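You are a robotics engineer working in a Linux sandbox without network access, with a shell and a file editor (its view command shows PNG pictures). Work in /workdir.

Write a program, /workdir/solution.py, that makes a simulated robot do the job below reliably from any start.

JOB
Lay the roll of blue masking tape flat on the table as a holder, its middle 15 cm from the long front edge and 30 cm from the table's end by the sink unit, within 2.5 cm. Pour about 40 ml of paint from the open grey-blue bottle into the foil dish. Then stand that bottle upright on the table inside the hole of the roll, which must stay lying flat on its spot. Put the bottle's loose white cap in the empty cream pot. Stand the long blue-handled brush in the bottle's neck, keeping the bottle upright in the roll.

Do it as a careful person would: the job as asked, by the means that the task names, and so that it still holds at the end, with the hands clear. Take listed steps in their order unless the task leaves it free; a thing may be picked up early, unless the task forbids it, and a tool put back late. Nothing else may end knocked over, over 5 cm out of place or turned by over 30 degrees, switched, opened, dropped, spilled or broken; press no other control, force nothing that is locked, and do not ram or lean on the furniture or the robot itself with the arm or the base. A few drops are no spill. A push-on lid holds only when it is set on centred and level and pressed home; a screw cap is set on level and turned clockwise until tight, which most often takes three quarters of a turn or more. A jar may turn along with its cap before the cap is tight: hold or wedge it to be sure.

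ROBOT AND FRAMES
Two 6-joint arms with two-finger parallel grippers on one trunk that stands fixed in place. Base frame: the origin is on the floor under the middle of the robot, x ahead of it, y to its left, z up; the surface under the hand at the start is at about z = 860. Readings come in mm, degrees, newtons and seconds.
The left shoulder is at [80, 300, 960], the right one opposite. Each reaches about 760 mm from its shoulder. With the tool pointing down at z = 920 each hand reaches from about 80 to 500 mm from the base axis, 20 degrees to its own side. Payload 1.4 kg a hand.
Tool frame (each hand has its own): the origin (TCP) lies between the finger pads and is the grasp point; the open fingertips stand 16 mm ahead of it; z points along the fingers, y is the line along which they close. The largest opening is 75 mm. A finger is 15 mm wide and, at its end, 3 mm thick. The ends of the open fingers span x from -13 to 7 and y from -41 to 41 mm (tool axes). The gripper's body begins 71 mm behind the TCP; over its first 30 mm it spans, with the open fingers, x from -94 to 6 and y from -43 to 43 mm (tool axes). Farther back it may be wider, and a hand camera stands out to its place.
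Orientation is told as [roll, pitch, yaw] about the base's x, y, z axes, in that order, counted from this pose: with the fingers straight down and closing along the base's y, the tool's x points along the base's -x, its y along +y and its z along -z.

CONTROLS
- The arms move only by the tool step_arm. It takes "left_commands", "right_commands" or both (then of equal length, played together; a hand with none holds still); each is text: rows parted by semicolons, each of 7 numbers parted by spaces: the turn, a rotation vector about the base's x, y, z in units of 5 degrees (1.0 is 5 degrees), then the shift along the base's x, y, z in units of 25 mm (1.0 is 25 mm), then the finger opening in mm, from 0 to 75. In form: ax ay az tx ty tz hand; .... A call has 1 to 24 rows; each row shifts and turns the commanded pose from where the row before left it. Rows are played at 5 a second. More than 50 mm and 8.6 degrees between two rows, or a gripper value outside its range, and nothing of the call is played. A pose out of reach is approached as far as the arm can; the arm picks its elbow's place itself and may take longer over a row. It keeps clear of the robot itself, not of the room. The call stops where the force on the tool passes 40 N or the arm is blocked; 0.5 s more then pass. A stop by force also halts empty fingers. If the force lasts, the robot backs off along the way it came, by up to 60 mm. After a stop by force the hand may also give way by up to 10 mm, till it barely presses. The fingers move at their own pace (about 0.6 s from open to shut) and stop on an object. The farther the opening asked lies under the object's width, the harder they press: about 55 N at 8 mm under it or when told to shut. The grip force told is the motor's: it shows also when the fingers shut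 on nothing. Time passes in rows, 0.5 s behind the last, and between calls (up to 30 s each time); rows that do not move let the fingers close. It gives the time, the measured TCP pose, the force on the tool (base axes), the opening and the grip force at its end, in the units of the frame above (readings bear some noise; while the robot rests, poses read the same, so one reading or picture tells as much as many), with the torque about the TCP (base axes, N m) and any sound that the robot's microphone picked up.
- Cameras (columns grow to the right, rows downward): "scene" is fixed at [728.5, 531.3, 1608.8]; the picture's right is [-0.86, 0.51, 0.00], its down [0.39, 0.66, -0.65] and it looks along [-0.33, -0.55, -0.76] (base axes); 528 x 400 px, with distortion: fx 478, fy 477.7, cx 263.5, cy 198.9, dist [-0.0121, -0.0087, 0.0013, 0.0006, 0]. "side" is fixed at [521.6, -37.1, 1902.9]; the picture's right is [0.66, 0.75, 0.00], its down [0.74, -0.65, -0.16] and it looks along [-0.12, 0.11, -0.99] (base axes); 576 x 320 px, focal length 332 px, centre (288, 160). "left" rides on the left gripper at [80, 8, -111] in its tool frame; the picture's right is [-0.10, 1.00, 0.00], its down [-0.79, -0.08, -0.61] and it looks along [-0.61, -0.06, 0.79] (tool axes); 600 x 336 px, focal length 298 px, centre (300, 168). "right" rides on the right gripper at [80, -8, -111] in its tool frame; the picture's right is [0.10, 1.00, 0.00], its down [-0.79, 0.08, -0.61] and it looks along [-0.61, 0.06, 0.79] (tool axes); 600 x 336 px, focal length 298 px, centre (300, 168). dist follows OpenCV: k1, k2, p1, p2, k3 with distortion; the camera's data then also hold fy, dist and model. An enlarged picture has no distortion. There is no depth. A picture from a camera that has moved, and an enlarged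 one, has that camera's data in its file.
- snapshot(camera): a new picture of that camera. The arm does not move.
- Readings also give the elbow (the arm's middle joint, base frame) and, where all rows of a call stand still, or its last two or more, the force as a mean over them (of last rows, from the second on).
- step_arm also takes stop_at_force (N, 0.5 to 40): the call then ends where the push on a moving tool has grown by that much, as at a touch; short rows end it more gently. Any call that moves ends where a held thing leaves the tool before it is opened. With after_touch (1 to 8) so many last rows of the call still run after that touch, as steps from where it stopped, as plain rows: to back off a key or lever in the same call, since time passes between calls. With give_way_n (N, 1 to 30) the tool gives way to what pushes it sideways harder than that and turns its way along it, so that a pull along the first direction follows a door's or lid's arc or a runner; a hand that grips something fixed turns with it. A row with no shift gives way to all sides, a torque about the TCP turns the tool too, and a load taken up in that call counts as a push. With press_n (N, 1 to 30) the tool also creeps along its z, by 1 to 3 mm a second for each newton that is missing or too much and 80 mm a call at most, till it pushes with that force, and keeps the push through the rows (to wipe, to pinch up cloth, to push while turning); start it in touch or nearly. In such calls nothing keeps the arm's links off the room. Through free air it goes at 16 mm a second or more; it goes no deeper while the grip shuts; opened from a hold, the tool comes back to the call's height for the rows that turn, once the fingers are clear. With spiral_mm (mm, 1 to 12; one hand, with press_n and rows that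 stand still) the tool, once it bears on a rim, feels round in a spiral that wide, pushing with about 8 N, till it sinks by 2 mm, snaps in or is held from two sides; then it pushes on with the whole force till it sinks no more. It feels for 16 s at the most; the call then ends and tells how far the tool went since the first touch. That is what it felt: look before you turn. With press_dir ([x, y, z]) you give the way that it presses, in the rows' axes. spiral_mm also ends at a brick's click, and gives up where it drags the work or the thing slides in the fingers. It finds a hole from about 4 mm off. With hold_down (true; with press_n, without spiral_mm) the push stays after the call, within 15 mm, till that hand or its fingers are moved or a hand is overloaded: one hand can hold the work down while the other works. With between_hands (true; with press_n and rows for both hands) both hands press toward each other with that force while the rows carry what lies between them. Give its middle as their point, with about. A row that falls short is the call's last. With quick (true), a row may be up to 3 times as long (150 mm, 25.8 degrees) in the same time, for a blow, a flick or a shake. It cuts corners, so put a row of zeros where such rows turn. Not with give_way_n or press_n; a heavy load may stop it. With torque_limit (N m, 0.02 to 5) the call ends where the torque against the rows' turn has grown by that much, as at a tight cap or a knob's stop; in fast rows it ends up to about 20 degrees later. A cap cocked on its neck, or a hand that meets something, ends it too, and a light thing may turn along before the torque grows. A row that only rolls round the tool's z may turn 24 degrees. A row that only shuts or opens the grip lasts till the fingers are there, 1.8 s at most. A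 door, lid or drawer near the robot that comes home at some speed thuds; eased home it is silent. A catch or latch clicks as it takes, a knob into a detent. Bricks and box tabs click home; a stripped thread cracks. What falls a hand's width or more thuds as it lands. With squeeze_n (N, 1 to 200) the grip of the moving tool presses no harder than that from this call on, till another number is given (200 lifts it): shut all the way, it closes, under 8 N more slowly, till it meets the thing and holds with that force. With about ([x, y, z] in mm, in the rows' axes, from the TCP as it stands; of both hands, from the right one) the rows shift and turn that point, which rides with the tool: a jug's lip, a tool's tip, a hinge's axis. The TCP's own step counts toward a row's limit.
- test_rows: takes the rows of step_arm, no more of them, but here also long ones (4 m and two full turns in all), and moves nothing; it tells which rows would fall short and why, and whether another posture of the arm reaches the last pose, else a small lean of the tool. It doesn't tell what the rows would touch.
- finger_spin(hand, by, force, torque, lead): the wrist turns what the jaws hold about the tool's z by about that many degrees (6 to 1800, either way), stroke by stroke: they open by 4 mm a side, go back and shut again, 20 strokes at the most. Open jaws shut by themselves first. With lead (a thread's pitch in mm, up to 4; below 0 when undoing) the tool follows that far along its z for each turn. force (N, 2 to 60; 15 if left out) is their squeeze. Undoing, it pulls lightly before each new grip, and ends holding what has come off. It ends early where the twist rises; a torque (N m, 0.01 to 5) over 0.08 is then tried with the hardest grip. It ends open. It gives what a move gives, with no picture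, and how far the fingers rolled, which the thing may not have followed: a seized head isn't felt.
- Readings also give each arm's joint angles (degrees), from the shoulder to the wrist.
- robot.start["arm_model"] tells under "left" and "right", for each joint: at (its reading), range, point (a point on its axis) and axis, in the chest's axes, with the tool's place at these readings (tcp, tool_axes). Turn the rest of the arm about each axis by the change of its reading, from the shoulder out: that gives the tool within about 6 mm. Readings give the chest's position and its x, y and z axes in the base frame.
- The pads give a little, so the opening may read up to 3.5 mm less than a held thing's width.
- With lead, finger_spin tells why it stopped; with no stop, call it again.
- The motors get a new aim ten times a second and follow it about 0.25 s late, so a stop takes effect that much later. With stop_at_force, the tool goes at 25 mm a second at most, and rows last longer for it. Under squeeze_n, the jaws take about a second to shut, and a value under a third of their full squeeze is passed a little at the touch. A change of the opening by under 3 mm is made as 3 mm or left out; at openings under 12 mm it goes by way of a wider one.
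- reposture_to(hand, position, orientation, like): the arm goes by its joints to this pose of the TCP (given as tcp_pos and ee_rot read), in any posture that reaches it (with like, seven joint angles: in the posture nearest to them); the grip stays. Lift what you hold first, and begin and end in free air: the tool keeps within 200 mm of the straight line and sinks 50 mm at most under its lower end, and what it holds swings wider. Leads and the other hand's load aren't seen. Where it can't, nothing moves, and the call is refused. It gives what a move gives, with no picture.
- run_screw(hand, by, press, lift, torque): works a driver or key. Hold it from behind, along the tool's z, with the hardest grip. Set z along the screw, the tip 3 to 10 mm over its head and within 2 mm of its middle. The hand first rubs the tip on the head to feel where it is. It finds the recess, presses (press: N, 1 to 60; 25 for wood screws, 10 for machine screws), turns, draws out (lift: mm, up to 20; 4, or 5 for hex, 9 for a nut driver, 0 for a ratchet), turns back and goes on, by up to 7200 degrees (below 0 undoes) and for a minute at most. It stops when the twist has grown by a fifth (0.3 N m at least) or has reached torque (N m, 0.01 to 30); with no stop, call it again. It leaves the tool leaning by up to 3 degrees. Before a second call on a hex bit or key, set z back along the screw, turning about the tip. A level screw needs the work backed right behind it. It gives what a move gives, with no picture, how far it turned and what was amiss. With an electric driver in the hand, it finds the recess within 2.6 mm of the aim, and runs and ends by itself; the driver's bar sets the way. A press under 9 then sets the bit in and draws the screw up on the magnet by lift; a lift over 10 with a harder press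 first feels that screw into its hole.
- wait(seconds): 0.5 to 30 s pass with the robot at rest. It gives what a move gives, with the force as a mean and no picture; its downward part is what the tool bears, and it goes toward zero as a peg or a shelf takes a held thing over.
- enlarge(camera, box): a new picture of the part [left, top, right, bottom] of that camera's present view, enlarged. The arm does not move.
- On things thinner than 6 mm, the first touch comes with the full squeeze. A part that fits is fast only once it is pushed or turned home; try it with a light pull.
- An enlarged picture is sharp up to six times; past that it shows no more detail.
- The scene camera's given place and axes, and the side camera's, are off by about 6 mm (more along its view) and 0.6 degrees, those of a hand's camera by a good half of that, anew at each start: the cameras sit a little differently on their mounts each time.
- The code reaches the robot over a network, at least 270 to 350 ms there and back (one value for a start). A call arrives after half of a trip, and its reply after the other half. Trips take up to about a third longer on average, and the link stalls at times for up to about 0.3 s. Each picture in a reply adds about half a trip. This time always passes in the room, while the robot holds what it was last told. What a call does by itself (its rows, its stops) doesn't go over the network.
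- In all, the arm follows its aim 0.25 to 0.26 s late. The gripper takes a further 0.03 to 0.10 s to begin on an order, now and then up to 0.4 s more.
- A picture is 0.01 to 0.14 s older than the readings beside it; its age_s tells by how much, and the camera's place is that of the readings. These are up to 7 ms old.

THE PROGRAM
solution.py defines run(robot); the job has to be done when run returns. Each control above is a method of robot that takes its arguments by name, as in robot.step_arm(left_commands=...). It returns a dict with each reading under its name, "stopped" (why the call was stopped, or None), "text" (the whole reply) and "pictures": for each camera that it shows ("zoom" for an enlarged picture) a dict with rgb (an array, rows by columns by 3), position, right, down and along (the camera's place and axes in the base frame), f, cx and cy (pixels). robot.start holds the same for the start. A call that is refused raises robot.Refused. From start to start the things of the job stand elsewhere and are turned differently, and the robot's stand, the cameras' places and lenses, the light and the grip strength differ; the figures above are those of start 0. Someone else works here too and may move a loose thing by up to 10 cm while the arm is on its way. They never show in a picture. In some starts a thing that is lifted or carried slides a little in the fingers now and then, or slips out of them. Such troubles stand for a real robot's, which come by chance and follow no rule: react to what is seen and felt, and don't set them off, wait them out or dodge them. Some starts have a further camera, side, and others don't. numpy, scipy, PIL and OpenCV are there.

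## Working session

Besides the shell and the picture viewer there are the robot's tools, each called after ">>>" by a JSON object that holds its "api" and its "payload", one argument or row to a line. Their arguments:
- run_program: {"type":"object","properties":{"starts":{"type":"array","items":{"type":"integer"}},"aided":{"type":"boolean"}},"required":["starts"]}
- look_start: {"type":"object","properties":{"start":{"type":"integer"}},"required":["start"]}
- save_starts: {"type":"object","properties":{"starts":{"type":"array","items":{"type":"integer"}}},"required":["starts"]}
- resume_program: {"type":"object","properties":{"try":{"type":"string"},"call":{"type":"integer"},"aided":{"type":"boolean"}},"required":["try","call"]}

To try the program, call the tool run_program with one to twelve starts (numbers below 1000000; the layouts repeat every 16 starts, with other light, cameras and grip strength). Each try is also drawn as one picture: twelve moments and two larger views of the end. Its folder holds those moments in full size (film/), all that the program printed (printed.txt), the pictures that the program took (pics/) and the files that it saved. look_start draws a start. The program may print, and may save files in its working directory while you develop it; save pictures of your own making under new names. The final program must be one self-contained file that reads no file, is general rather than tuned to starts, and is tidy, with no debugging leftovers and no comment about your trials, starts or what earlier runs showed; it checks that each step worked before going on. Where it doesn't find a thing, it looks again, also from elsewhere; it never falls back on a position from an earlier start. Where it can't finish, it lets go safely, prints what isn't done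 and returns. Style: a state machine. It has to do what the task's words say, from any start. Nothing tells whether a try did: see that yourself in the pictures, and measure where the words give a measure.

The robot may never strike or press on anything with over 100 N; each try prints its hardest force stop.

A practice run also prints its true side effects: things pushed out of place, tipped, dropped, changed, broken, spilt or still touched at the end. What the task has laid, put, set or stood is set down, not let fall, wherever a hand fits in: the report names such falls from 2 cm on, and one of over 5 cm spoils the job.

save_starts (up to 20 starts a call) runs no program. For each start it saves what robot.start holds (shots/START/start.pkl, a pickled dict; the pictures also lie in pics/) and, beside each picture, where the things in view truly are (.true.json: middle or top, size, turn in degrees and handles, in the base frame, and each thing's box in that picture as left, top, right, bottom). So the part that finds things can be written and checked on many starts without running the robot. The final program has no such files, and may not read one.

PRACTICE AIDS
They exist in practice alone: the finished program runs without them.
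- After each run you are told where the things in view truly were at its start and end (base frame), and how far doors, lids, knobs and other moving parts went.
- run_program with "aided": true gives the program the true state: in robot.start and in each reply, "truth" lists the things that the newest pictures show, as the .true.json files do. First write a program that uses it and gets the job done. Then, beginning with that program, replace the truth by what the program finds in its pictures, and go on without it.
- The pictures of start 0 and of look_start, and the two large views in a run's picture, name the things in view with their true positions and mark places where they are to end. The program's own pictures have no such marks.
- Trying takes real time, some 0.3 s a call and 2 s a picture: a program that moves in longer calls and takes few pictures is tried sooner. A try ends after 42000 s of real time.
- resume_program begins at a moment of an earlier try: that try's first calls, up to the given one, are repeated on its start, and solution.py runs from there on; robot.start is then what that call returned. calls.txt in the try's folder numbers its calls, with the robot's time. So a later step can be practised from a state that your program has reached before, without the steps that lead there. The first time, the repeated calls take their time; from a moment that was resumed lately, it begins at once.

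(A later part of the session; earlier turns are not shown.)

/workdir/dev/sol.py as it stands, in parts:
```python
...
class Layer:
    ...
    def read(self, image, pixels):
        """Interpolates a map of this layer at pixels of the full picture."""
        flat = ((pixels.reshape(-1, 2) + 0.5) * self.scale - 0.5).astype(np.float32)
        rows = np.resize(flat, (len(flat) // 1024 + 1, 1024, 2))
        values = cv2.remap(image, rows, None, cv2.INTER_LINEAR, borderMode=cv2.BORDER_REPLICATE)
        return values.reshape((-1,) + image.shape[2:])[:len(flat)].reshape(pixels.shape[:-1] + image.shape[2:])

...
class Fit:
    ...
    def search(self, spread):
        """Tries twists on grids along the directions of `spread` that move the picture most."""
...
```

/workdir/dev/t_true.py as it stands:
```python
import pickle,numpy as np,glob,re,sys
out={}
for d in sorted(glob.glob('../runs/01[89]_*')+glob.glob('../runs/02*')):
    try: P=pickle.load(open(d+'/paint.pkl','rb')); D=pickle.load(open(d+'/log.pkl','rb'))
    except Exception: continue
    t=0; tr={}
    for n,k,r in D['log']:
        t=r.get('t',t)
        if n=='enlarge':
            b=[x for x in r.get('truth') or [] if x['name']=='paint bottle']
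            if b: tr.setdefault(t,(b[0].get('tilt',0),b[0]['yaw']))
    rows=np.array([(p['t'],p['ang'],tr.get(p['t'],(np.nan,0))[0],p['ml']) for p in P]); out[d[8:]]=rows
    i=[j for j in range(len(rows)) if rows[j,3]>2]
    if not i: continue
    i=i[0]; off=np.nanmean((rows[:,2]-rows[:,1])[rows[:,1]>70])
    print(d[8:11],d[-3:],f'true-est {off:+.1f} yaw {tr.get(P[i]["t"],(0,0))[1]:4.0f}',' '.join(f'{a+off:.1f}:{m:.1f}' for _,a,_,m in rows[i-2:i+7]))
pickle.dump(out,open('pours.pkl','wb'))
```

```bash
cd /workdir/dev
cat > t_pour.py <<'E'
import sys,glob,re,pickle,numpy as np
for d in sorted(glob.glob('../runs/'+sys.argv[1]+'*')):
    L=open(d+'/out.txt').read().split('\n'); o=[]; last=None
    for l in L:
        m=re.search(r'paint t=(\S+) angle=(\S+) ml=(\S+)',l)
        if m:
            last=(float(m[2]),float(m[3]))
            if last[0]<50 and last[1]>2: o.append(f'rest {last[1]:.0f}')
        m=re.search(r'note cpu=\S+ amount (\S+) flow (\S+) brim (\S+)',l)
        if m and (last[1]>1 or float(m[1])>2): o.append(f'{last[0]:.1f}:{last[1]:.0f}/{float(m[1]):.0f}'); b=m[3]
    print(d[8:],'brim',b,' '.join(o))
E
python t_pour.py 025; python t_true.py | tail -6
```

```text
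025_start186 brim 78.37 84.3:2/4 85.0:5/9 85.0:8/12 85.8:12/16 85.8:14/18 86.0:18/21 86.7:21/24 87.3:23/28 87.3:27/30 88.1:30/34 88.1:33/37 88.7:40/40 rest 48 rest 48
025_start195 brim 78.30 84.7:1/1 85.6:6/11 85.2:9/13 86.0:12/16 86.0:19/20 86.8:21/24 86.8:27/26 87.2:31/30 87.6:32/33 88.1:36/36 88.6:38/40 rest 48 rest 48
025_start197 brim 75.08 85.7:4/13 84.6:17/26 84.4:26/30 84.4:29/33 85.2:32/36 85.2:35/39 rest 46 rest 46
025_start200 brim 77.09 84.8:3/8 84.6:9/14 84.7:13/17 85.2:19/21 85.4:22/24 86.1:26/28 86.1:25/31 86.6:31/34 87.2:34/37 87.2:42/40 rest 51 rest 51
025_start206 brim 78.02 85.3:2/4 86.1:8/15 85.5:12/17 86.4:16/21 86.3:22/24 86.9:28/28 86.9:32/30 87.8:33/34 87.9:40/38 88.6:42/42 rest 50 rest 50
025_start207 brim 77.43 76.2:1/0 78.4:1/0 86.0:3/5 86.5:11/17 86.0:18/23 86.5:25/27 86.5:30/31 87.1:31/34 87.1:33/37 88.0:39/41 rest 47 rest 46
025 186 true-est -1.4 yaw   59 81.4:0.0 81.9:0.1 83.0:2.0 83.6:4.9 83.6:8.4 84.4:11.6 84.4:14.4 84.7:17.8 85.3:20.9
025 195 true-est -1.7 yaw -150 82.3:0.0 83.0:1.3 83.9:5.6 83.5:9.0 84.3:12.1 84.3:19.0 85.1:21.4 85.1:26.8 85.5:31.3
025 197 true-est +1.2 yaw  139 85.4:0.0 85.9:0.0 87.0:4.4 85.8:16.8 85.6:26.1 85.6:29.1 86.4:32.2 86.4:34.9 46.4:46.0
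025 200 true-est -0.1 yaw   34 83.4:0.0 84.2:0.0 84.8:3.1 84.5:9.0 84.6:13.4 85.2:19.0 85.3:21.7 86.0:26.3 86.0:25.4
025 206 true-est -1.2 yaw  -60 83.1:0.0 83.7:0.0 84.1:2.1 84.9:8.0 84.3:12.5 85.2:16.4 85.1:21.6 85.7:28.2 85.7:31.5
025 207 true-est -0.9 yaw -170 83.7:1.0 84.5:1.0 85.0:3.2 85.6:10.6 85.1:18.5 85.6:25.4 85.6:29.5 86.2:30.8 86.2:32.7
```

View /workdir/runs/025_start206/film.png

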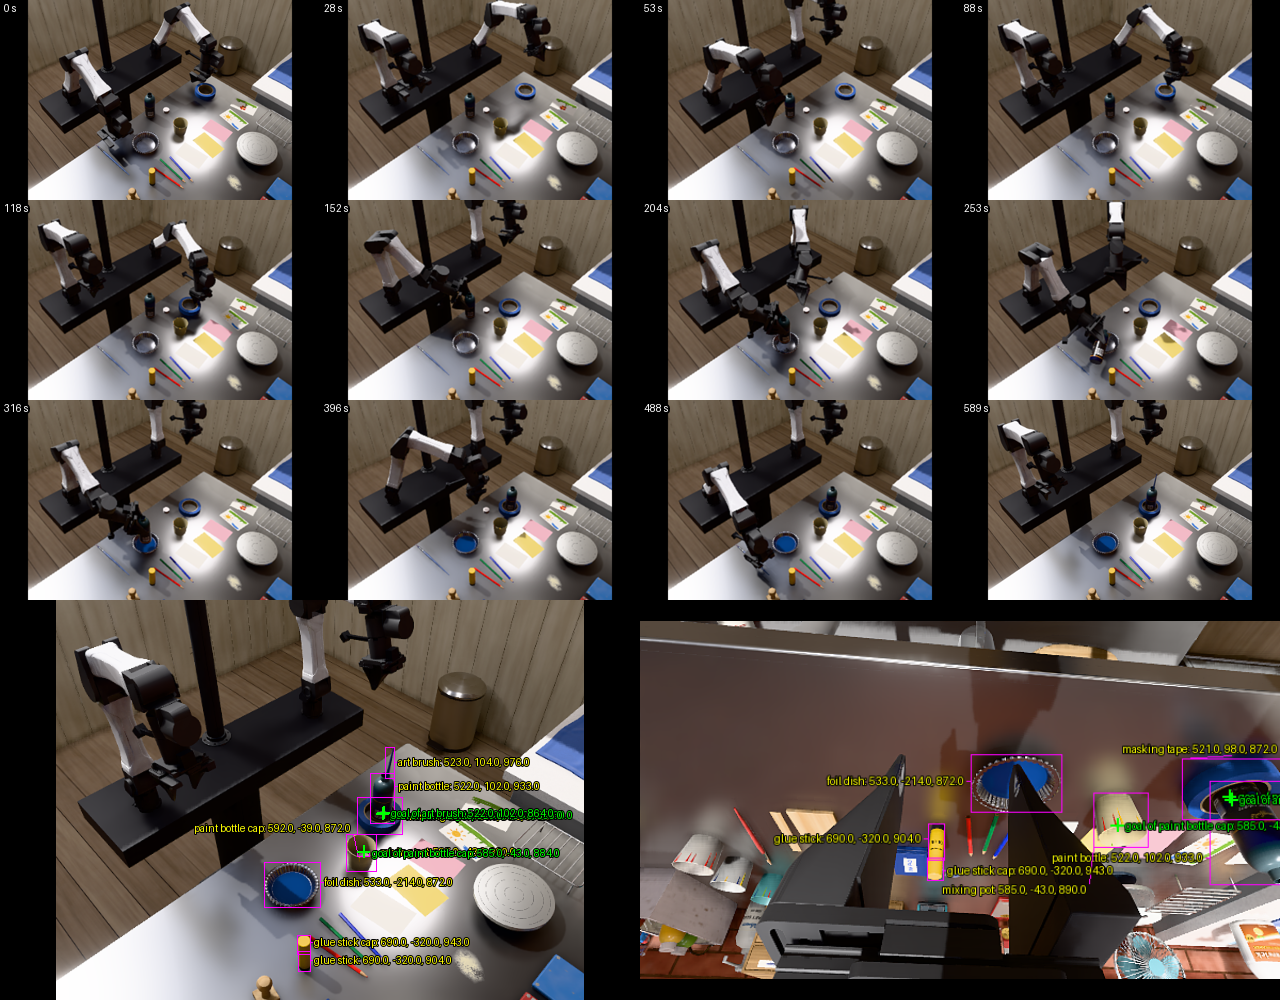

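```bash
cd /workdir/dev; cat parts/75_worker.py
```

```text
# ----------------------------------------------------------------------------------------------------
# Skills: looking, picking up and setting down.  A use is a function of an arm and a grip that gives Options.
# ----------------------------------------------------------------------------------------------------

# Postures of the left arm (the right one's are mirrored): azimuth and distance from its root, height, tilt, roll.
PARKED = (0, 240, 1070, 15, 0)
SURVEY_POSTURES = [(-35, 300, 1070, 18, 0), (-40, 490, 1090, 33, -70), (0, 480, 1090, 28, 80), (5, 280, 1070, 16, 0)]
WIDER_POSTURES = [(-60, 420, 1080, 25, -30), (-18, 430, 1060, 25, 0), (8, 440, 1040, 25, -50), (30, 400, 1090, 25, 40)]

LIFT_OFF = np.array([-30.0, 0.0, 110.0])
TOUCH = 3.0              # a hand is sent this far past a touch, which its soft joints take up
AWKWARD = -32.0          # a thing whose best grip scores under this is first moved to a handier place


def posture(arm, azimuth, distance, height, tilt, roll):
    mirror = np.sign(arm.chain.root[1])
    position = arm.chain.root * [1, 1, 0] + distance * heading(mirror * azimuth) + height * Z
    return tool_pose(position, mirror * azimuth, tilt, mirror * roll)


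class Worker:
    def __init__(self, robot):
        belief = Belief()
        self.arms = [Arm(robot, side, belief) for side in ("left", "right")]
        self.scene = Scene(belief, self.arms)
        self.planner = Planner(self.scene)
        self.taken_with = self.missed = None
        for arm in self.arms:
            self.scene.check_mount(View(robot.start["pictures"][arm.side], arm))
            arm.way_out = [shift(LIFT_OFF) @ arm.pose()]

    @property
    def free_arms(self):
        return [arm for arm in self.arms if not arm.load]

    def travel(self, arm, goal, gap=None):
        arm.back_out()
        arm.move(self.planner.route(arm, goal, gap), 18.0 if arm.load else 33.0, gap)

    def park(self, *arms):
        for arm in arms:
            goal = posture(arm, *PARKED)
            if length(origin(arm.pose()) - origin(goal)) > 30:
                self.travel(arm, goal)

    # Looking

    def glance(self):
        """Parks the free hands and looks over the table from there.  Gives the things seen."""
        self.park(*self.free_arms)
        return set().union(*(self.scene.review(arm.view()) for arm in self.free_arms))

    def survey(self, sought):
        """Looks over the table from many places for some things, and for the table's corner if that isn't known."""
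        self.park(*self.free_arms)
        views = []
        for postures in (SURVEY_POSTURES, WIDER_POSTURES):
            for arm in self.free_arms:
                for angles in postures:
                    self.travel(arm, posture(arm, *angles), SHUT)
                    views.append(arm.view())
                self.park(arm)
            placed = self.scene.survey(views, sought)
            sought = [thing for thing in sought if thing not in placed]
            if self.scene.others() and not self.scene.corner.known:
                self.scene.find_corner(views)
            if self.scene.corner.known and not sought:
                return
        raise Setback(f"the {(sought + [self.scene.corner])[0].name} is not to be found")

    def go_to_see(self, arm, points, things, distance=300.0, rise=50.0, shunned=(), beside=()):
        """Takes a free hand to where its camera shows some points.  Gives its line of sight."""
        plan = self.planner.vantage(arm, points, things, distance, rise, shunned, beside)
        if not plan:
            raise Setback(f"the {arm.side} hand finds no place to look from")
        self.travel(arm, plan.way[0], SHUT)
        return plan.way[0][:3, :3] @ SIGHT

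    def find(self, thing):
        """Makes sure where a resting thing is: from near where it was, from elsewhere, then from all over."""
        arm, sights = min(self.free_arms, key=lambda arm: length(thing.middle - arm.chain.root)), []
        self.park(*(other for other in self.free_arms if other is not arm))
        for distance in (300.0, 360.0):
            sights.append(self.go_to_see(arm, thing.outline(), [thing], distance, shunned=sights))
            if thing in self.scene.review(arm.view(), thing):
                return
        self.survey([thing])

    def expect(self, view, thing):
        """Checks that a view shows a resting thing about where it was."""
        before = thing.outline()
        if thing not in self.scene.review(view, thing):
            self.missed = thing
            raise Setback(f"the {thing.name} is not seen where it was")
        if cdist(before, thing.outline()).min(1).max() > 20 + thing.shape.radius / 4:
            raise Setback(f"the {thing.name} has been moved")

    def sees_load(self, arm, view):
        """Finds in a view how a thing sits in a hand by now.  Tells whether it was seen."""
        if not arm.holds:
            raise Setback(f"the {arm.load.name} has slipped out of the fingers")
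        return self.scene.follow_load(view, arm.load)

    def watch_load(self, arm, also=(), rise=30.0, shunned=(), beside=()):
        """Has the other hand see how a load sits, with some things in view too.  Gives its line of sight."""
        watcher, things, sights = self.planner.other(arm), [arm.load, *also], list(shunned)
        points = np.vstack([thing.outline() for thing in things])
        for _ in range(3):
            sights.append(self.go_to_see(watcher, points, things, rise=rise, shunned=sights, beside=beside))
            for thing in also:
                self.expect(watcher.view(thing.outline()), thing)
            if self.sees_load(arm, watcher.view(arm.load.outline())):
                return sights[-1]
        raise Setback(f"the {arm.load.name} is not seen in the fingers")

    def sits_well(self, arm):
        """Looks whether a load still sits in the fingers much as it was taken."""
        if HANDLINGS[arm.load.name].watched:
            self.watch_load(arm)
        else:
            self.sees_load(arm, arm.view())
        slide = untwist(inverse(self.taken_with) @ arm.grip_pose)
        return length(slide[:3]) < 12 and length(slide[3:]) < 14 and HANDLINGS[arm.load.name].fills(arm.gap)

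    # Choosing grips and places

    def worth(self, arm, held, uses):
        return sum(self.planner.choose(arm, use(arm, held.grip), held).score for use in uses)

    def grips_for(self, thing):
        handling = HANDLINGS[thing.name]
        return [(arm, grip, merit) for arm in self.arms for grip, merit in zip(handling.grips, handling.merits)]

    def best_grip(self, thing, *uses):
        """A plan whose way is (arm, grip): the best one for picking a thing up and for some uses."""
        best = NO_PLAN
        for arm, grip, merit in self.grips_for(thing):
            score = merit + self.planner.choose(arm, to_pick(self.scene, thing, grip)).score
            if np.isfinite(score):
                best = best_of([best, Plan(score + self.worth(arm, Hold(thing, grip), uses), way=(arm, grip))])
        return best

    def spare_places(self, thing):
        """Resting poses on the free strip of the table that leave the roll's spot free, and their merits."""
        corner = self.scene.corner.pose()
        spots = place(corner, vector(*grid(np.arange(50, 220, 25), np.arange(-900, -80, 35)), 0))
        yaws = np.arange(0, 360, 15.0) if thing.shape.lying else np.zeros(1)
        poses = self.scene.top.pose() @ thing.resting_pose(spots[:, None], yaws).reshape(-1, 4, 4)
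        balls = thing.shape.balls()
        points = place(poses, balls[:, :3])
        on_table = (points - origin(corner)) @ corner[:3, :3]
        rooms = [on_table[..., 0], BACK_OF_TABLE[0][0] - on_table[..., 0], length((on_table - TAPE_SPOT)[..., :2]) - 70]
        rooms += [other.distance(points) - 10 for other in self.scene.others(thing)]
        free = np.min(np.min(rooms, 0) - balls[:, 3], 1) > 20
        return poses[free], -0.02 * length(points[free].mean(1) - thing.middle)

    def handy_places(self, thing, uses):
        """The spare places from which a thing can best be picked up for some uses, and their merits."""
        poses, merits = self.spare_places(thing)
        ease = np.full(len(poses), -np.inf)
        for arm, grip, merit in self.grips_for(thing):
            score = merit + self.worth(arm, Hold(thing, grip), uses)
            if np.isfinite(score):
                hopes = self.planner.hopes(arm, to_pick(self.scene, thing, grip, poses))[1]
                ease = np.maximum(ease, score + hopes.reshape(len(poses), -1).max(1))
        best = np.argsort(-merits - ease)[:80]
        return poses[best], (merits + ease)[best], ease.max()

    def plan_for(self, arm, use):
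        plan = self.planner.choose(arm, use(arm, arm.grip_pose), arm.held)
        if not plan:
            raise Setback(f"the {arm.side} arm cannot take the {arm.load.name} there")
        return plan

    # Picking up

    def fetch(self, thing, *uses):
        """Gives an arm that holds a thing in a grip that suits some uses."""
        for arm in self.arms:
            if arm.load is thing and self.sits_well(arm):
                self.park(self.planner.other(arm))
                if np.isfinite(self.worth(arm, arm.held, uses)):
                    return arm
            if arm.load:
                self.put_aside(arm)
        if thing not in self.glance():
            self.find(thing)
            self.park(*self.arms)
        chosen = self.best_grip(thing, *uses)
        if chosen.score < AWKWARD and self.make_handy(thing, uses, chosen.score):
            chosen = self.best_grip(thing, *uses)
        if not chosen:
            raise Setback(f"there is no good grip on the {thing.name}")
        return self.pick(thing, *chosen.way)

    def make_handy(self, thing, uses, present_score):
        """Moves a thing to where it can be gripped much better for some uses.  Tells whether it did."""
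        poses, merits, ease = self.handy_places(thing, uses)

        def there(_, grip):
            return to_set_down(self.scene, thing, poses, grip, merits)

        chosen = ease > present_score + 12 and self.best_grip(thing, there)
        if chosen:
            self.carry_and_set_down(self.pick(thing, *chosen.way), there)
            self.park(*self.arms)
        return bool(chosen)

    def pick(self, thing, arm, grip):
        """Picks a thing up, looking at it twice on the way in, and lifts it a little.  Gives the arm."""
        handling = HANDLINGS[thing.name]
        plan = self.planner.choose(arm, to_pick(self.scene, thing, grip))

        def station(index):
            return to_pick(self.scene, thing, grip).ways[plan.index, index]

        self.travel(arm, station(0), handling.opening)
        self.expect(arm.view(), thing)
        arm.way_out = [station(0)]
        arm.line(station(1))
        arm.settle()
        self.expect(arm.view(), thing)
        goal = station(2)
        arm.creep(shift(-TOUCH * thing.shape.lying * Z) @ goal)
        arm.grip(SHUT, squeeze_n=handling.squeeze)
        if not handling.fills(arm.gap):
            arm.grip(handling.opening)
            raise Setback(f"the fingers missed the {thing.name}")
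        off_plan = twist(untwist(inverse(arm.pose()) @ goal) * [0, 1, 0, 1, 0, 1])
        thing.attach(arm, off_plan @ inverse(grip), IN_HAND_SIGMA)
        arm.load, arm.way_out, self.taken_with = thing, [], grip
        arm.bear(handling.mass)
        arm.line(shift(30 * Z) @ goal, 8)
        arm.settle(3.0)
        if not self.sits_well(arm):
            raise Setback(f"the {thing.name} has slid in the fingers")
        self.park(self.planner.other(arm))
        return arm

    # Setting down

    def carry_and_set_down(self, arm, use, into=()):
        """Takes a load over its place, looks how it sits by now, sets it down and sees that it rests there."""
        thing, plan = arm.load, self.plan_for(arm, use)
        self.travel(arm, plan.way[0])
        arm.settle()
        if HANDLINGS[thing.name].watched:
            eye = self.planner.other(arm)
            self.watch_load(arm, into, beside=plan.way)
        else:
            eye, view = arm, arm.view()
            self.sees_load(arm, view)
            self.scene.follow(view, self.scene.corner)
        over, down, back = use(arm, arm.grip_pose).ways[plan.index]
        arm.line(over)
        arm.way_out = [over]
        self.lower(arm, down)
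        if thing.outline()[:, 2].min() > self.scene.top.height + 10:
            arm.bear(HANDLINGS[thing.name].mass)
            raise Setback(f"the {thing.name} does not get down to the table")
        self.let_go(arm, back=[back])
        if thing not in self.scene.review(eye.view(), thing):
            self.find(thing)

    @staticmethod
    def lower(arm, down):
        """Lowers a load to where it touches, and hands its weight over."""
        if origin(arm.pose())[2] > origin(down)[2] + 15:
            arm.line(shift(12 * Z) @ down, 6)
            arm.settle()
        arm.creep(shift(-TOUCH * Z) @ down)
        arm.bear(0.0)

    def let_go(self, arm, back=None, opening=None, sigma=4.0):
        """Opens the fingers and draws them back through some poses, or else a little along themselves."""
        thing, arm.load = arm.load, None
        self.scene.let_fall(thing, sigma)
        arm.way_out = [arm.pose() @ shift(-60 * Z)] if back is None else list(back)[::-1]
        arm.grip(opening or HANDLINGS[thing.name].opening)
        arm.back_out()

    def put_aside(self, arm):
        """Sets a load down out of the way: on a spare place, unless it is as good as down already."""
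        thing = arm.load
        height = thing.outline()[:, 2].min() - self.scene.top.height
        poses, merits = self.spare_places(thing)
        nearest = np.argsort(-merits)[:200]

        def aside(_, grip):
            return to_set_down(self.scene, thing, poses[nearest], grip, 5 * merits[nearest])

        self.park(self.planner.other(arm))
        if height > 18 and np.isfinite(self.worth(arm, arm.held, [aside])):
            self.carry_and_set_down(arm, aside)
        else:
            self.lower(arm, shift(-height * Z) @ arm.pose())
            self.let_go(arm, sigma=10.0)

    def recover(self):
        """Lets go of what has slipped, backs out of tight places and finds what was not where it was expected."""
        for arm in self.arms:
            if arm.load:
                arm.back_out()
                arm.grip(SHUT)
                if not arm.holds:
                    arm.bear(0.0)
                    self.let_go(arm, sigma=20.0)
            arm.back_out()
        missed, self.missed = self.missed, None
        if missed:
            self.find(missed)
```

```bash
cd /workdir/dev; sed -n 1,218p parts/60_scene.py; sed -n 1,28p parts/10_geometry.py
```

```text
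# ----------------------------------------------------------------------------------------------------
# Finding and following the things and the table's corner
# ----------------------------------------------------------------------------------------------------

# The least quality of a fit: where it is expected, when it is sought, to rule out a better one, when it isn't sought.
CONFIRMED, FOUND, SURE, PLAIN = 0.33, 0.45, 0.55, 0.62
IN_HAND_SIGMA = np.array([1.5, 1.5, 0, 1.5, 1.5, 2.0])
ROUGH = np.diag(np.square([2.0, 2.0, 2.0, 5.0, 5.0, 5.0]))
REACH = 740.0
TAPE_SPOT = np.array([150.0, -300.0, 0.0])     # from the table's corner: in from the front edge, and along it

# Where a thing rests in the vessel that it is meant for, and how surely.
BERTHS = {"cap": ("pot", shift(4 * Z), [0, 0, 0, 8, 8, 1]),
          "brush": ("bottle", shift(229 * Z) @ turn(X, 180.0), [6, 6, 0, 12, 12, 4])}

# The thick paint spreads over the dish's floor as a round pool of even depth; after that it rises up the wall.
DISH_FLOOR, DISH_FLARE = 42.0, 0.75
POOL_DEPTH, MENISCUS = 3.7, 1.1        # of a pool that just covers the dish's floor; how far it climbs the wall
POOL_POINTS = vector(*grid(np.arange(-44, 44.1, 1.5), np.arange(-44, 44.1, 1.5)), POOL_DEPTH + MENISCUS / 2)
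POOL_POINTS = POOL_POINTS[length(POOL_POINTS) < 44]
POOL_CENTRES = vector(*grid(np.arange(-21, 22, 3), np.arange(-21, 22, 3)), POOL_DEPTH + MENISCUS / 2)
POOL_LEVELS = np.arange(POOL_DEPTH, 18, 0.1)


class Scene:
    def __init__(self, belief, arms):
        self.belief, self.arms = belief, arms
        self.top = TableTop(belief)
        self.things = {name: Thing(belief, name, shape) for name, shape in SHAPES.items()}
        self.corner = Body(belief, "corner", TABLE_WIRE)     # x runs in from the front edge, y out over the sink end
        spots = vector(*grid(np.arange(250, 800, 4), np.arange(-700, 700, 4)), 0)
        self.spots = spots[np.min([length((spots - arm.chain.root)[:, :2]) for arm in arms], 0) < REACH]

    def others(self, *things):
        return [thing for thing in self.things.values() if thing.known and thing not in things]

    def visibility(self, view, thing=None):
        """A test of which points a view shows, past the other things and the other arm."""
        eye = origin(view.pose())
        blockers = [(other.shape, inverse(other.pose())) for other in self.others(thing)]
        balls = np.vstack([arm.bulk(load=False) for arm in self.arms if arm is not view.arm])

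        def visible(points):
            result = shadowed(points, eye, balls, 0)
            for shape, back in blockers:
                local, local_eye = place(back, points), place(back, eye[None])[0]
                near = length(np.cross(unit(local - local_eye), shape.height / 2 * Z - local_eye)) < shape.size / 2 + 2
                if near.any():
                    result[near] |= shape.covers(local[near], local_eye)
            return view.shows(points) & ~result

        return visible

    def prior(self, view, body):
        """How the belief's errors move a body in a view, and the spread that they and the fit's own give."""
        view.arm.fade_play(view.q)
        frame, middle, floor = body.pose(), body.middle, body.shape.floor
        jacobian = self.belief.jacobian(body.errors(frame)) - self.belief.jacobian(view.errors(frame))
        sight = middle - origin(view.pose())
        facing = shift(middle) @ turn(Z, bearing(sight)) @ turn(Y, np.degrees(np.arccos(unit(sight)[2])))
        root = adjoint(facing, frame) * [floor[0], floor[0], floor[0] / 2, floor[1], floor[1], floor[2] * length(sight)]
        return jacobian, jacobian @ self.belief.covariance @ jacobian.T + root @ root.T

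    def follow(self, view, body, search=None, visible=None, slack=np.zeros(6), depths=(0,)):
        """Fits a body where it is expected, give or take some slack, and takes the fit in if it is a good one."""
        jacobian, spread = self.prior(view, body)
        spread += np.diag(np.square(slack))
        visible, search = visible or self.visibility(view, body), spread if search is None else search
        fit = best_fit(Fit(view, body.shape, body.pose(), spread, visible, depth).run(search) for depth in depths)
        fit.good = fit.quality > CONFIRMED and fit.twist @ np.linalg.solve(spread, fit.twist) < 30
        if fit.good:
            self.belief.loosen(body.name, slack)
            self.belief.update(jacobian, spread, fit.twist, fit.information)
            if body.shape.lying and body.carrier is self.top:
                self.check_direction(view, body)
        return fit

    def check_direction(self, view, brush):
        """Takes the lying brush end for end if the blue of its handle plainly tapers the other way."""
        heights, shifts = np.arange(-120, 346, 2.0), np.arange(-90, 91, 2.0)
        across = np.arange(-8, 8.1, 0.5)[:, None] * unit(np.cross(Z, origin(inverse(brush.pose()) @ view.pose())))
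        strip, layer = place(brush.pose(), (heights[:, None, None] * Z + across).reshape(-1, 3)), view.layer(1)
        blue = layer.read(layer.cues[..., BLUE], view.project(place(inverse(view.pose()), strip)))
        widths = 0.5 * blue.reshape(len(heights), -1).sum(1)
        plain = self.visibility(view, brush)(strip).reshape(len(heights), -1)[:, 8:-8].all(1) & (widths < 15)
        along = heights[plain] - shifts[:, None]
        same, turned = (handle_misfit(z, widths[plain]) for z in (along, HANDLE_LENGTH - along))
        if turned.min() < min(same.min(), same[np.abs(shifts) <= 10].min() - 200):
            brush.rest(self.top, brush.local() @ shift(shifts[turned.argmin()] * Z) @ END_FOR_END, 8.0)

    def follow_load(self, view, thing):
        """Finds how a held thing sits by now: as it did, or slid or sunk in the fingers.  Tells whether it is seen."""
        fit = self.follow(view, thing, slack=0.7 * IN_HAND_SIGMA)
        if fit.good and fit.quality > SURE:
            return True
        spread, visible = self.prior(view, thing)[1], self.visibility(view, thing)
        most_sunk = min(thing.outline()[:, 2].min() - self.top.height, np.ptp(thing.outline()[:, 2]) / 2)
        guesses = [(shift(-sunk * Z) @ thing.pose(), spread + np.diag(np.square(slide * IN_HAND_SIGMA)))
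                   for sunk in np.arange(0, max(most_sunk, 0) + 3, 12) for slide in (3.0, 7.0)]
        fits = [Fit(view, thing.shape, guess, search, visible).run(search) for guess, search in guesses]
        pads = place(thing.carrier.pose(), np.arange(-12, FINGERTIP + 1, 4)[:, None] * Z)
        best = best_fit(other for other in fits if thing.shape.distance(place(inverse(other.pose), pads)).min() < 4)
        if not best or best.quality < max(FOUND, fit.good * (fit.quality + 0.08)):
            return fit.good
        thing.attach(thing.carrier, inverse(thing.carrier.pose()) @ best.pose, 3 * IN_HAND_SIGMA)
        return self.follow(view, thing).good

    def check_mount(self, view):
        """Learns from the open fingers in a picture how the camera sits on the hand."""
        fingers = Body(self.belief, "fingers", finger_wire(view.arm.gap))
        fingers.attach(view.arm, np.eye(4), np.zeros(6))
        self.follow(view, fingers, visible=partial(view.shows, past_fingers=False), depths=(0, -5, 5, -10, 10))

    def find_corner(self, views):
        """Finds the table's front edge and its sink end as the lines on its top that the views agree on."""
        def support(frames, line):
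            """By frame, the mean edge agreement along a line; the frames' last index steps across the line."""
            total, count = 0, 0
            for view in views:
                seen = view.shows(place(frames.reshape(-1, 4, 4), line).reshape(-1, 3)).reshape(frames.shape[:-2] + (-1,))
                layer = view.layer(1)
                pixels, normals = view.edge_pixels(inverse(view.pose()) @ frames, line, unit(line[-1] - line[0]))
                total = total + maximum_filter1d(np.sum(layer.agreement(layer.outlines, pixels, normals) * seen, -1), 5)
                count = count + maximum_filter1d(seen.sum(-1), 5)
            return total / (count + 20)

        inner = min(thing.middle[0] for thing in self.others())
        yaws, steps = np.arange(-6, 6.1, 0.75)[:, None], np.arange(0, 400, 2.0)
        frames = self.top.pose() @ shift(vector(inner + 30 - steps, 0, 0)) @ turn(Z, yaws) @ shift(400 * Y)
        scores = support(frames, FRONT_EDGE[:65])
        front = frames[np.unravel_index(scores.argmax(), scores.shape)]
        inner = max(place(inverse(front), thing.middle[None])[0, 1] for thing in self.others())
        frames = front @ shift((inner + 1.5 * steps[:, None]) * Y)
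        end_scores = support(frames, END_EDGE)
        if min(scores.max(), end_scores.max()) > 0.22:
            corner = inverse(self.top.pose()) @ frames[end_scores.argmax()]
            self.corner.attach(self.top, corner, [0, 0, 0.6, 5, 5, 0])
            for view in views:
                self.follow(view, self.corner)

    def appraise(self, view, thing, guess):
        """The quality and the resting pose of a thing's fit near a guess, whatever is believed of it."""
        fit = Fit(view, thing.shape, self.top.pose() @ guess, 4 * ROUGH, self.visibility(view, thing)).run(ROUGH)
        eye, axis = origin(view.pose()), np.array([0 * Z, thing.shape.height * Z])
        ends, heights = place(fit.pose, axis), place(self.top.pose() @ guess, axis)[:, 2:]
        ends = eye + (ends - eye) * (heights - eye[2]) / (ends[:, 2:] - eye[2])
        return fit.quality, thing.resting_pose(ends.mean(0), bearing(ends[1] - ends[0]))

    def candidates(self, view, thing, near=None):
        """(quality, resting pose) of the places in a view that look like a thing, the best first."""
        spots = self.spots if near is None else self.spots[length((self.spots - near)[:, :2]) < 180]
        result = []
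        for guess in likely_poses(view, thing, self.top, spots, 4):
            ways = [guess, guess @ END_FOR_END] if thing.shape.lying else [guess]
            result.append(max((self.appraise(view, thing, way) for way in ways), key=itemgetter(0)))
        return sorted(result, key=itemgetter(0), reverse=True)

    def adopt(self, view, thing, offset):
        thing.rest(self.top, offset, 25.0)
        return self.follow(view, thing, ROUGH)

    def discover(self, view, thing, least=FOUND):
        """Searches a view for a thing that is not where it was."""
        found = self.candidates(view, thing, thing.middle)
        return bool(found) and found[0][0] > least and self.adopt(view, thing, found[0][1]).good

    def review(self, view, wanted=None):
        """Brings up to date what a view shows, searching for what has plainly gone.  Gives the things seen."""
        if view.arm.gap > 20 and not view.arm.load:
            self.check_mount(view)
        things = sorted(self.others(), key=lambda thing: thing is not wanted)
        fits = {thing: self.follow(view, thing) for thing in things}
        seen = {thing for thing in things if fits[thing].good}
        for thing in things:
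            gone = fits[thing].share > 0.7 and fits[thing].quality < 0.2
            if thing not in seen and thing.carrier is self.top and (gone or thing is wanted):
                if self.discover(view, thing, FOUND if thing is wanted else PLAIN):
                    seen.add(thing)
        return seen

    def survey(self, views, sought):
        """Places some things where most views agree on them, and fits all in every view.  Gives those placed."""
        placed = []
        for thing in sought:
            found = [(quality, offset, view) for view in views for quality, offset in self.candidates(view, thing)]
            if found:
                middles = place(np.array([offset for _, offset, _ in found]), thing.shape.height / 2 * Z[None])[:, 0]
                qualities = np.array([quality for quality, _, _ in found])
                support = (length(middles[:, None] - middles) < 45) @ qualities ** 3 + qualities
                quality, offset, view = found[np.argmax(support * (qualities > FOUND))]
                if quality > FOUND:
                    self.adopt(view, thing, offset)
                    placed.append(thing)
        for view in views:
            for thing in self.others():
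                self.follow(view, thing)
        return placed

    def let_fall(self, thing, sigma):
        """Takes it that a thing which has left a hand rests right under it: on the table, or in what it is meant for."""
        offset = thing.resting_pose(thing.middle, bearing(axis_of(thing.pose(), 2)))
        thing.rest(self.top, offset, sigma)
        if thing.name in BERTHS:
            vessel, offset, sigma = BERTHS[thing.name]
            if self.things[vessel].distance(thing.middle) < 0:
                thing.attach(self.things[vessel], offset, sigma)

    def shows_cap_in_pot(self, view):
        """Whether a good part of the pot's opening is much less yellow than the rest."""
        pot = self.things["pot"]
        points = vector(*grid(np.arange(-29, 30), np.arange(-29, 30)), pot.shape.height)
        points = place(pot.pose(), points[length(points[:, :2]) < 29])
        pixels = view.project(place(inverse(view.pose()), points[view.shows(points)]))
        if len(pixels) < len(points) / 2:
            return False
        _, green, blue = view.layer(1).read(blur(view.layer(1).rgb, 1.5), pixels).T
        yellow = np.log((green + 10) / (blue + 10))
        return np.mean(yellow < np.median(yellow) - 0.16) > 0.03
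"""Lay out a tape roll, pour paint, stand the bottle in the roll, put its cap away and stand a brush in it.

The hand cameras find each thing by fitting its outline.  Every fit also feeds one Kalman filter that
learns how far the arms and their cameras truly are from their readings, so that all moves are planned
in true places.  The job itself is the state machine `Job` at the end of this file.

Units: millimetres, degrees, seconds, millilitres.  Poses are 4 x 4 matrices, often stacked.
"""
import itertools
from collections import Counter
from dataclasses import dataclass, field
from enum import Enum
from functools import cached_property, partial
from operator import attrgetter, itemgetter

import cv2
import numpy as np
from scipy.ndimage import maximum_filter1d
from scipy.spatial.distance import cdist
from scipy.spatial.transform import Rotation

# ----------------------------------------------------------------------------------------------------
# Geometry
# ----------------------------------------------------------------------------------------------------

X, Y, Z = np.eye(3)
```

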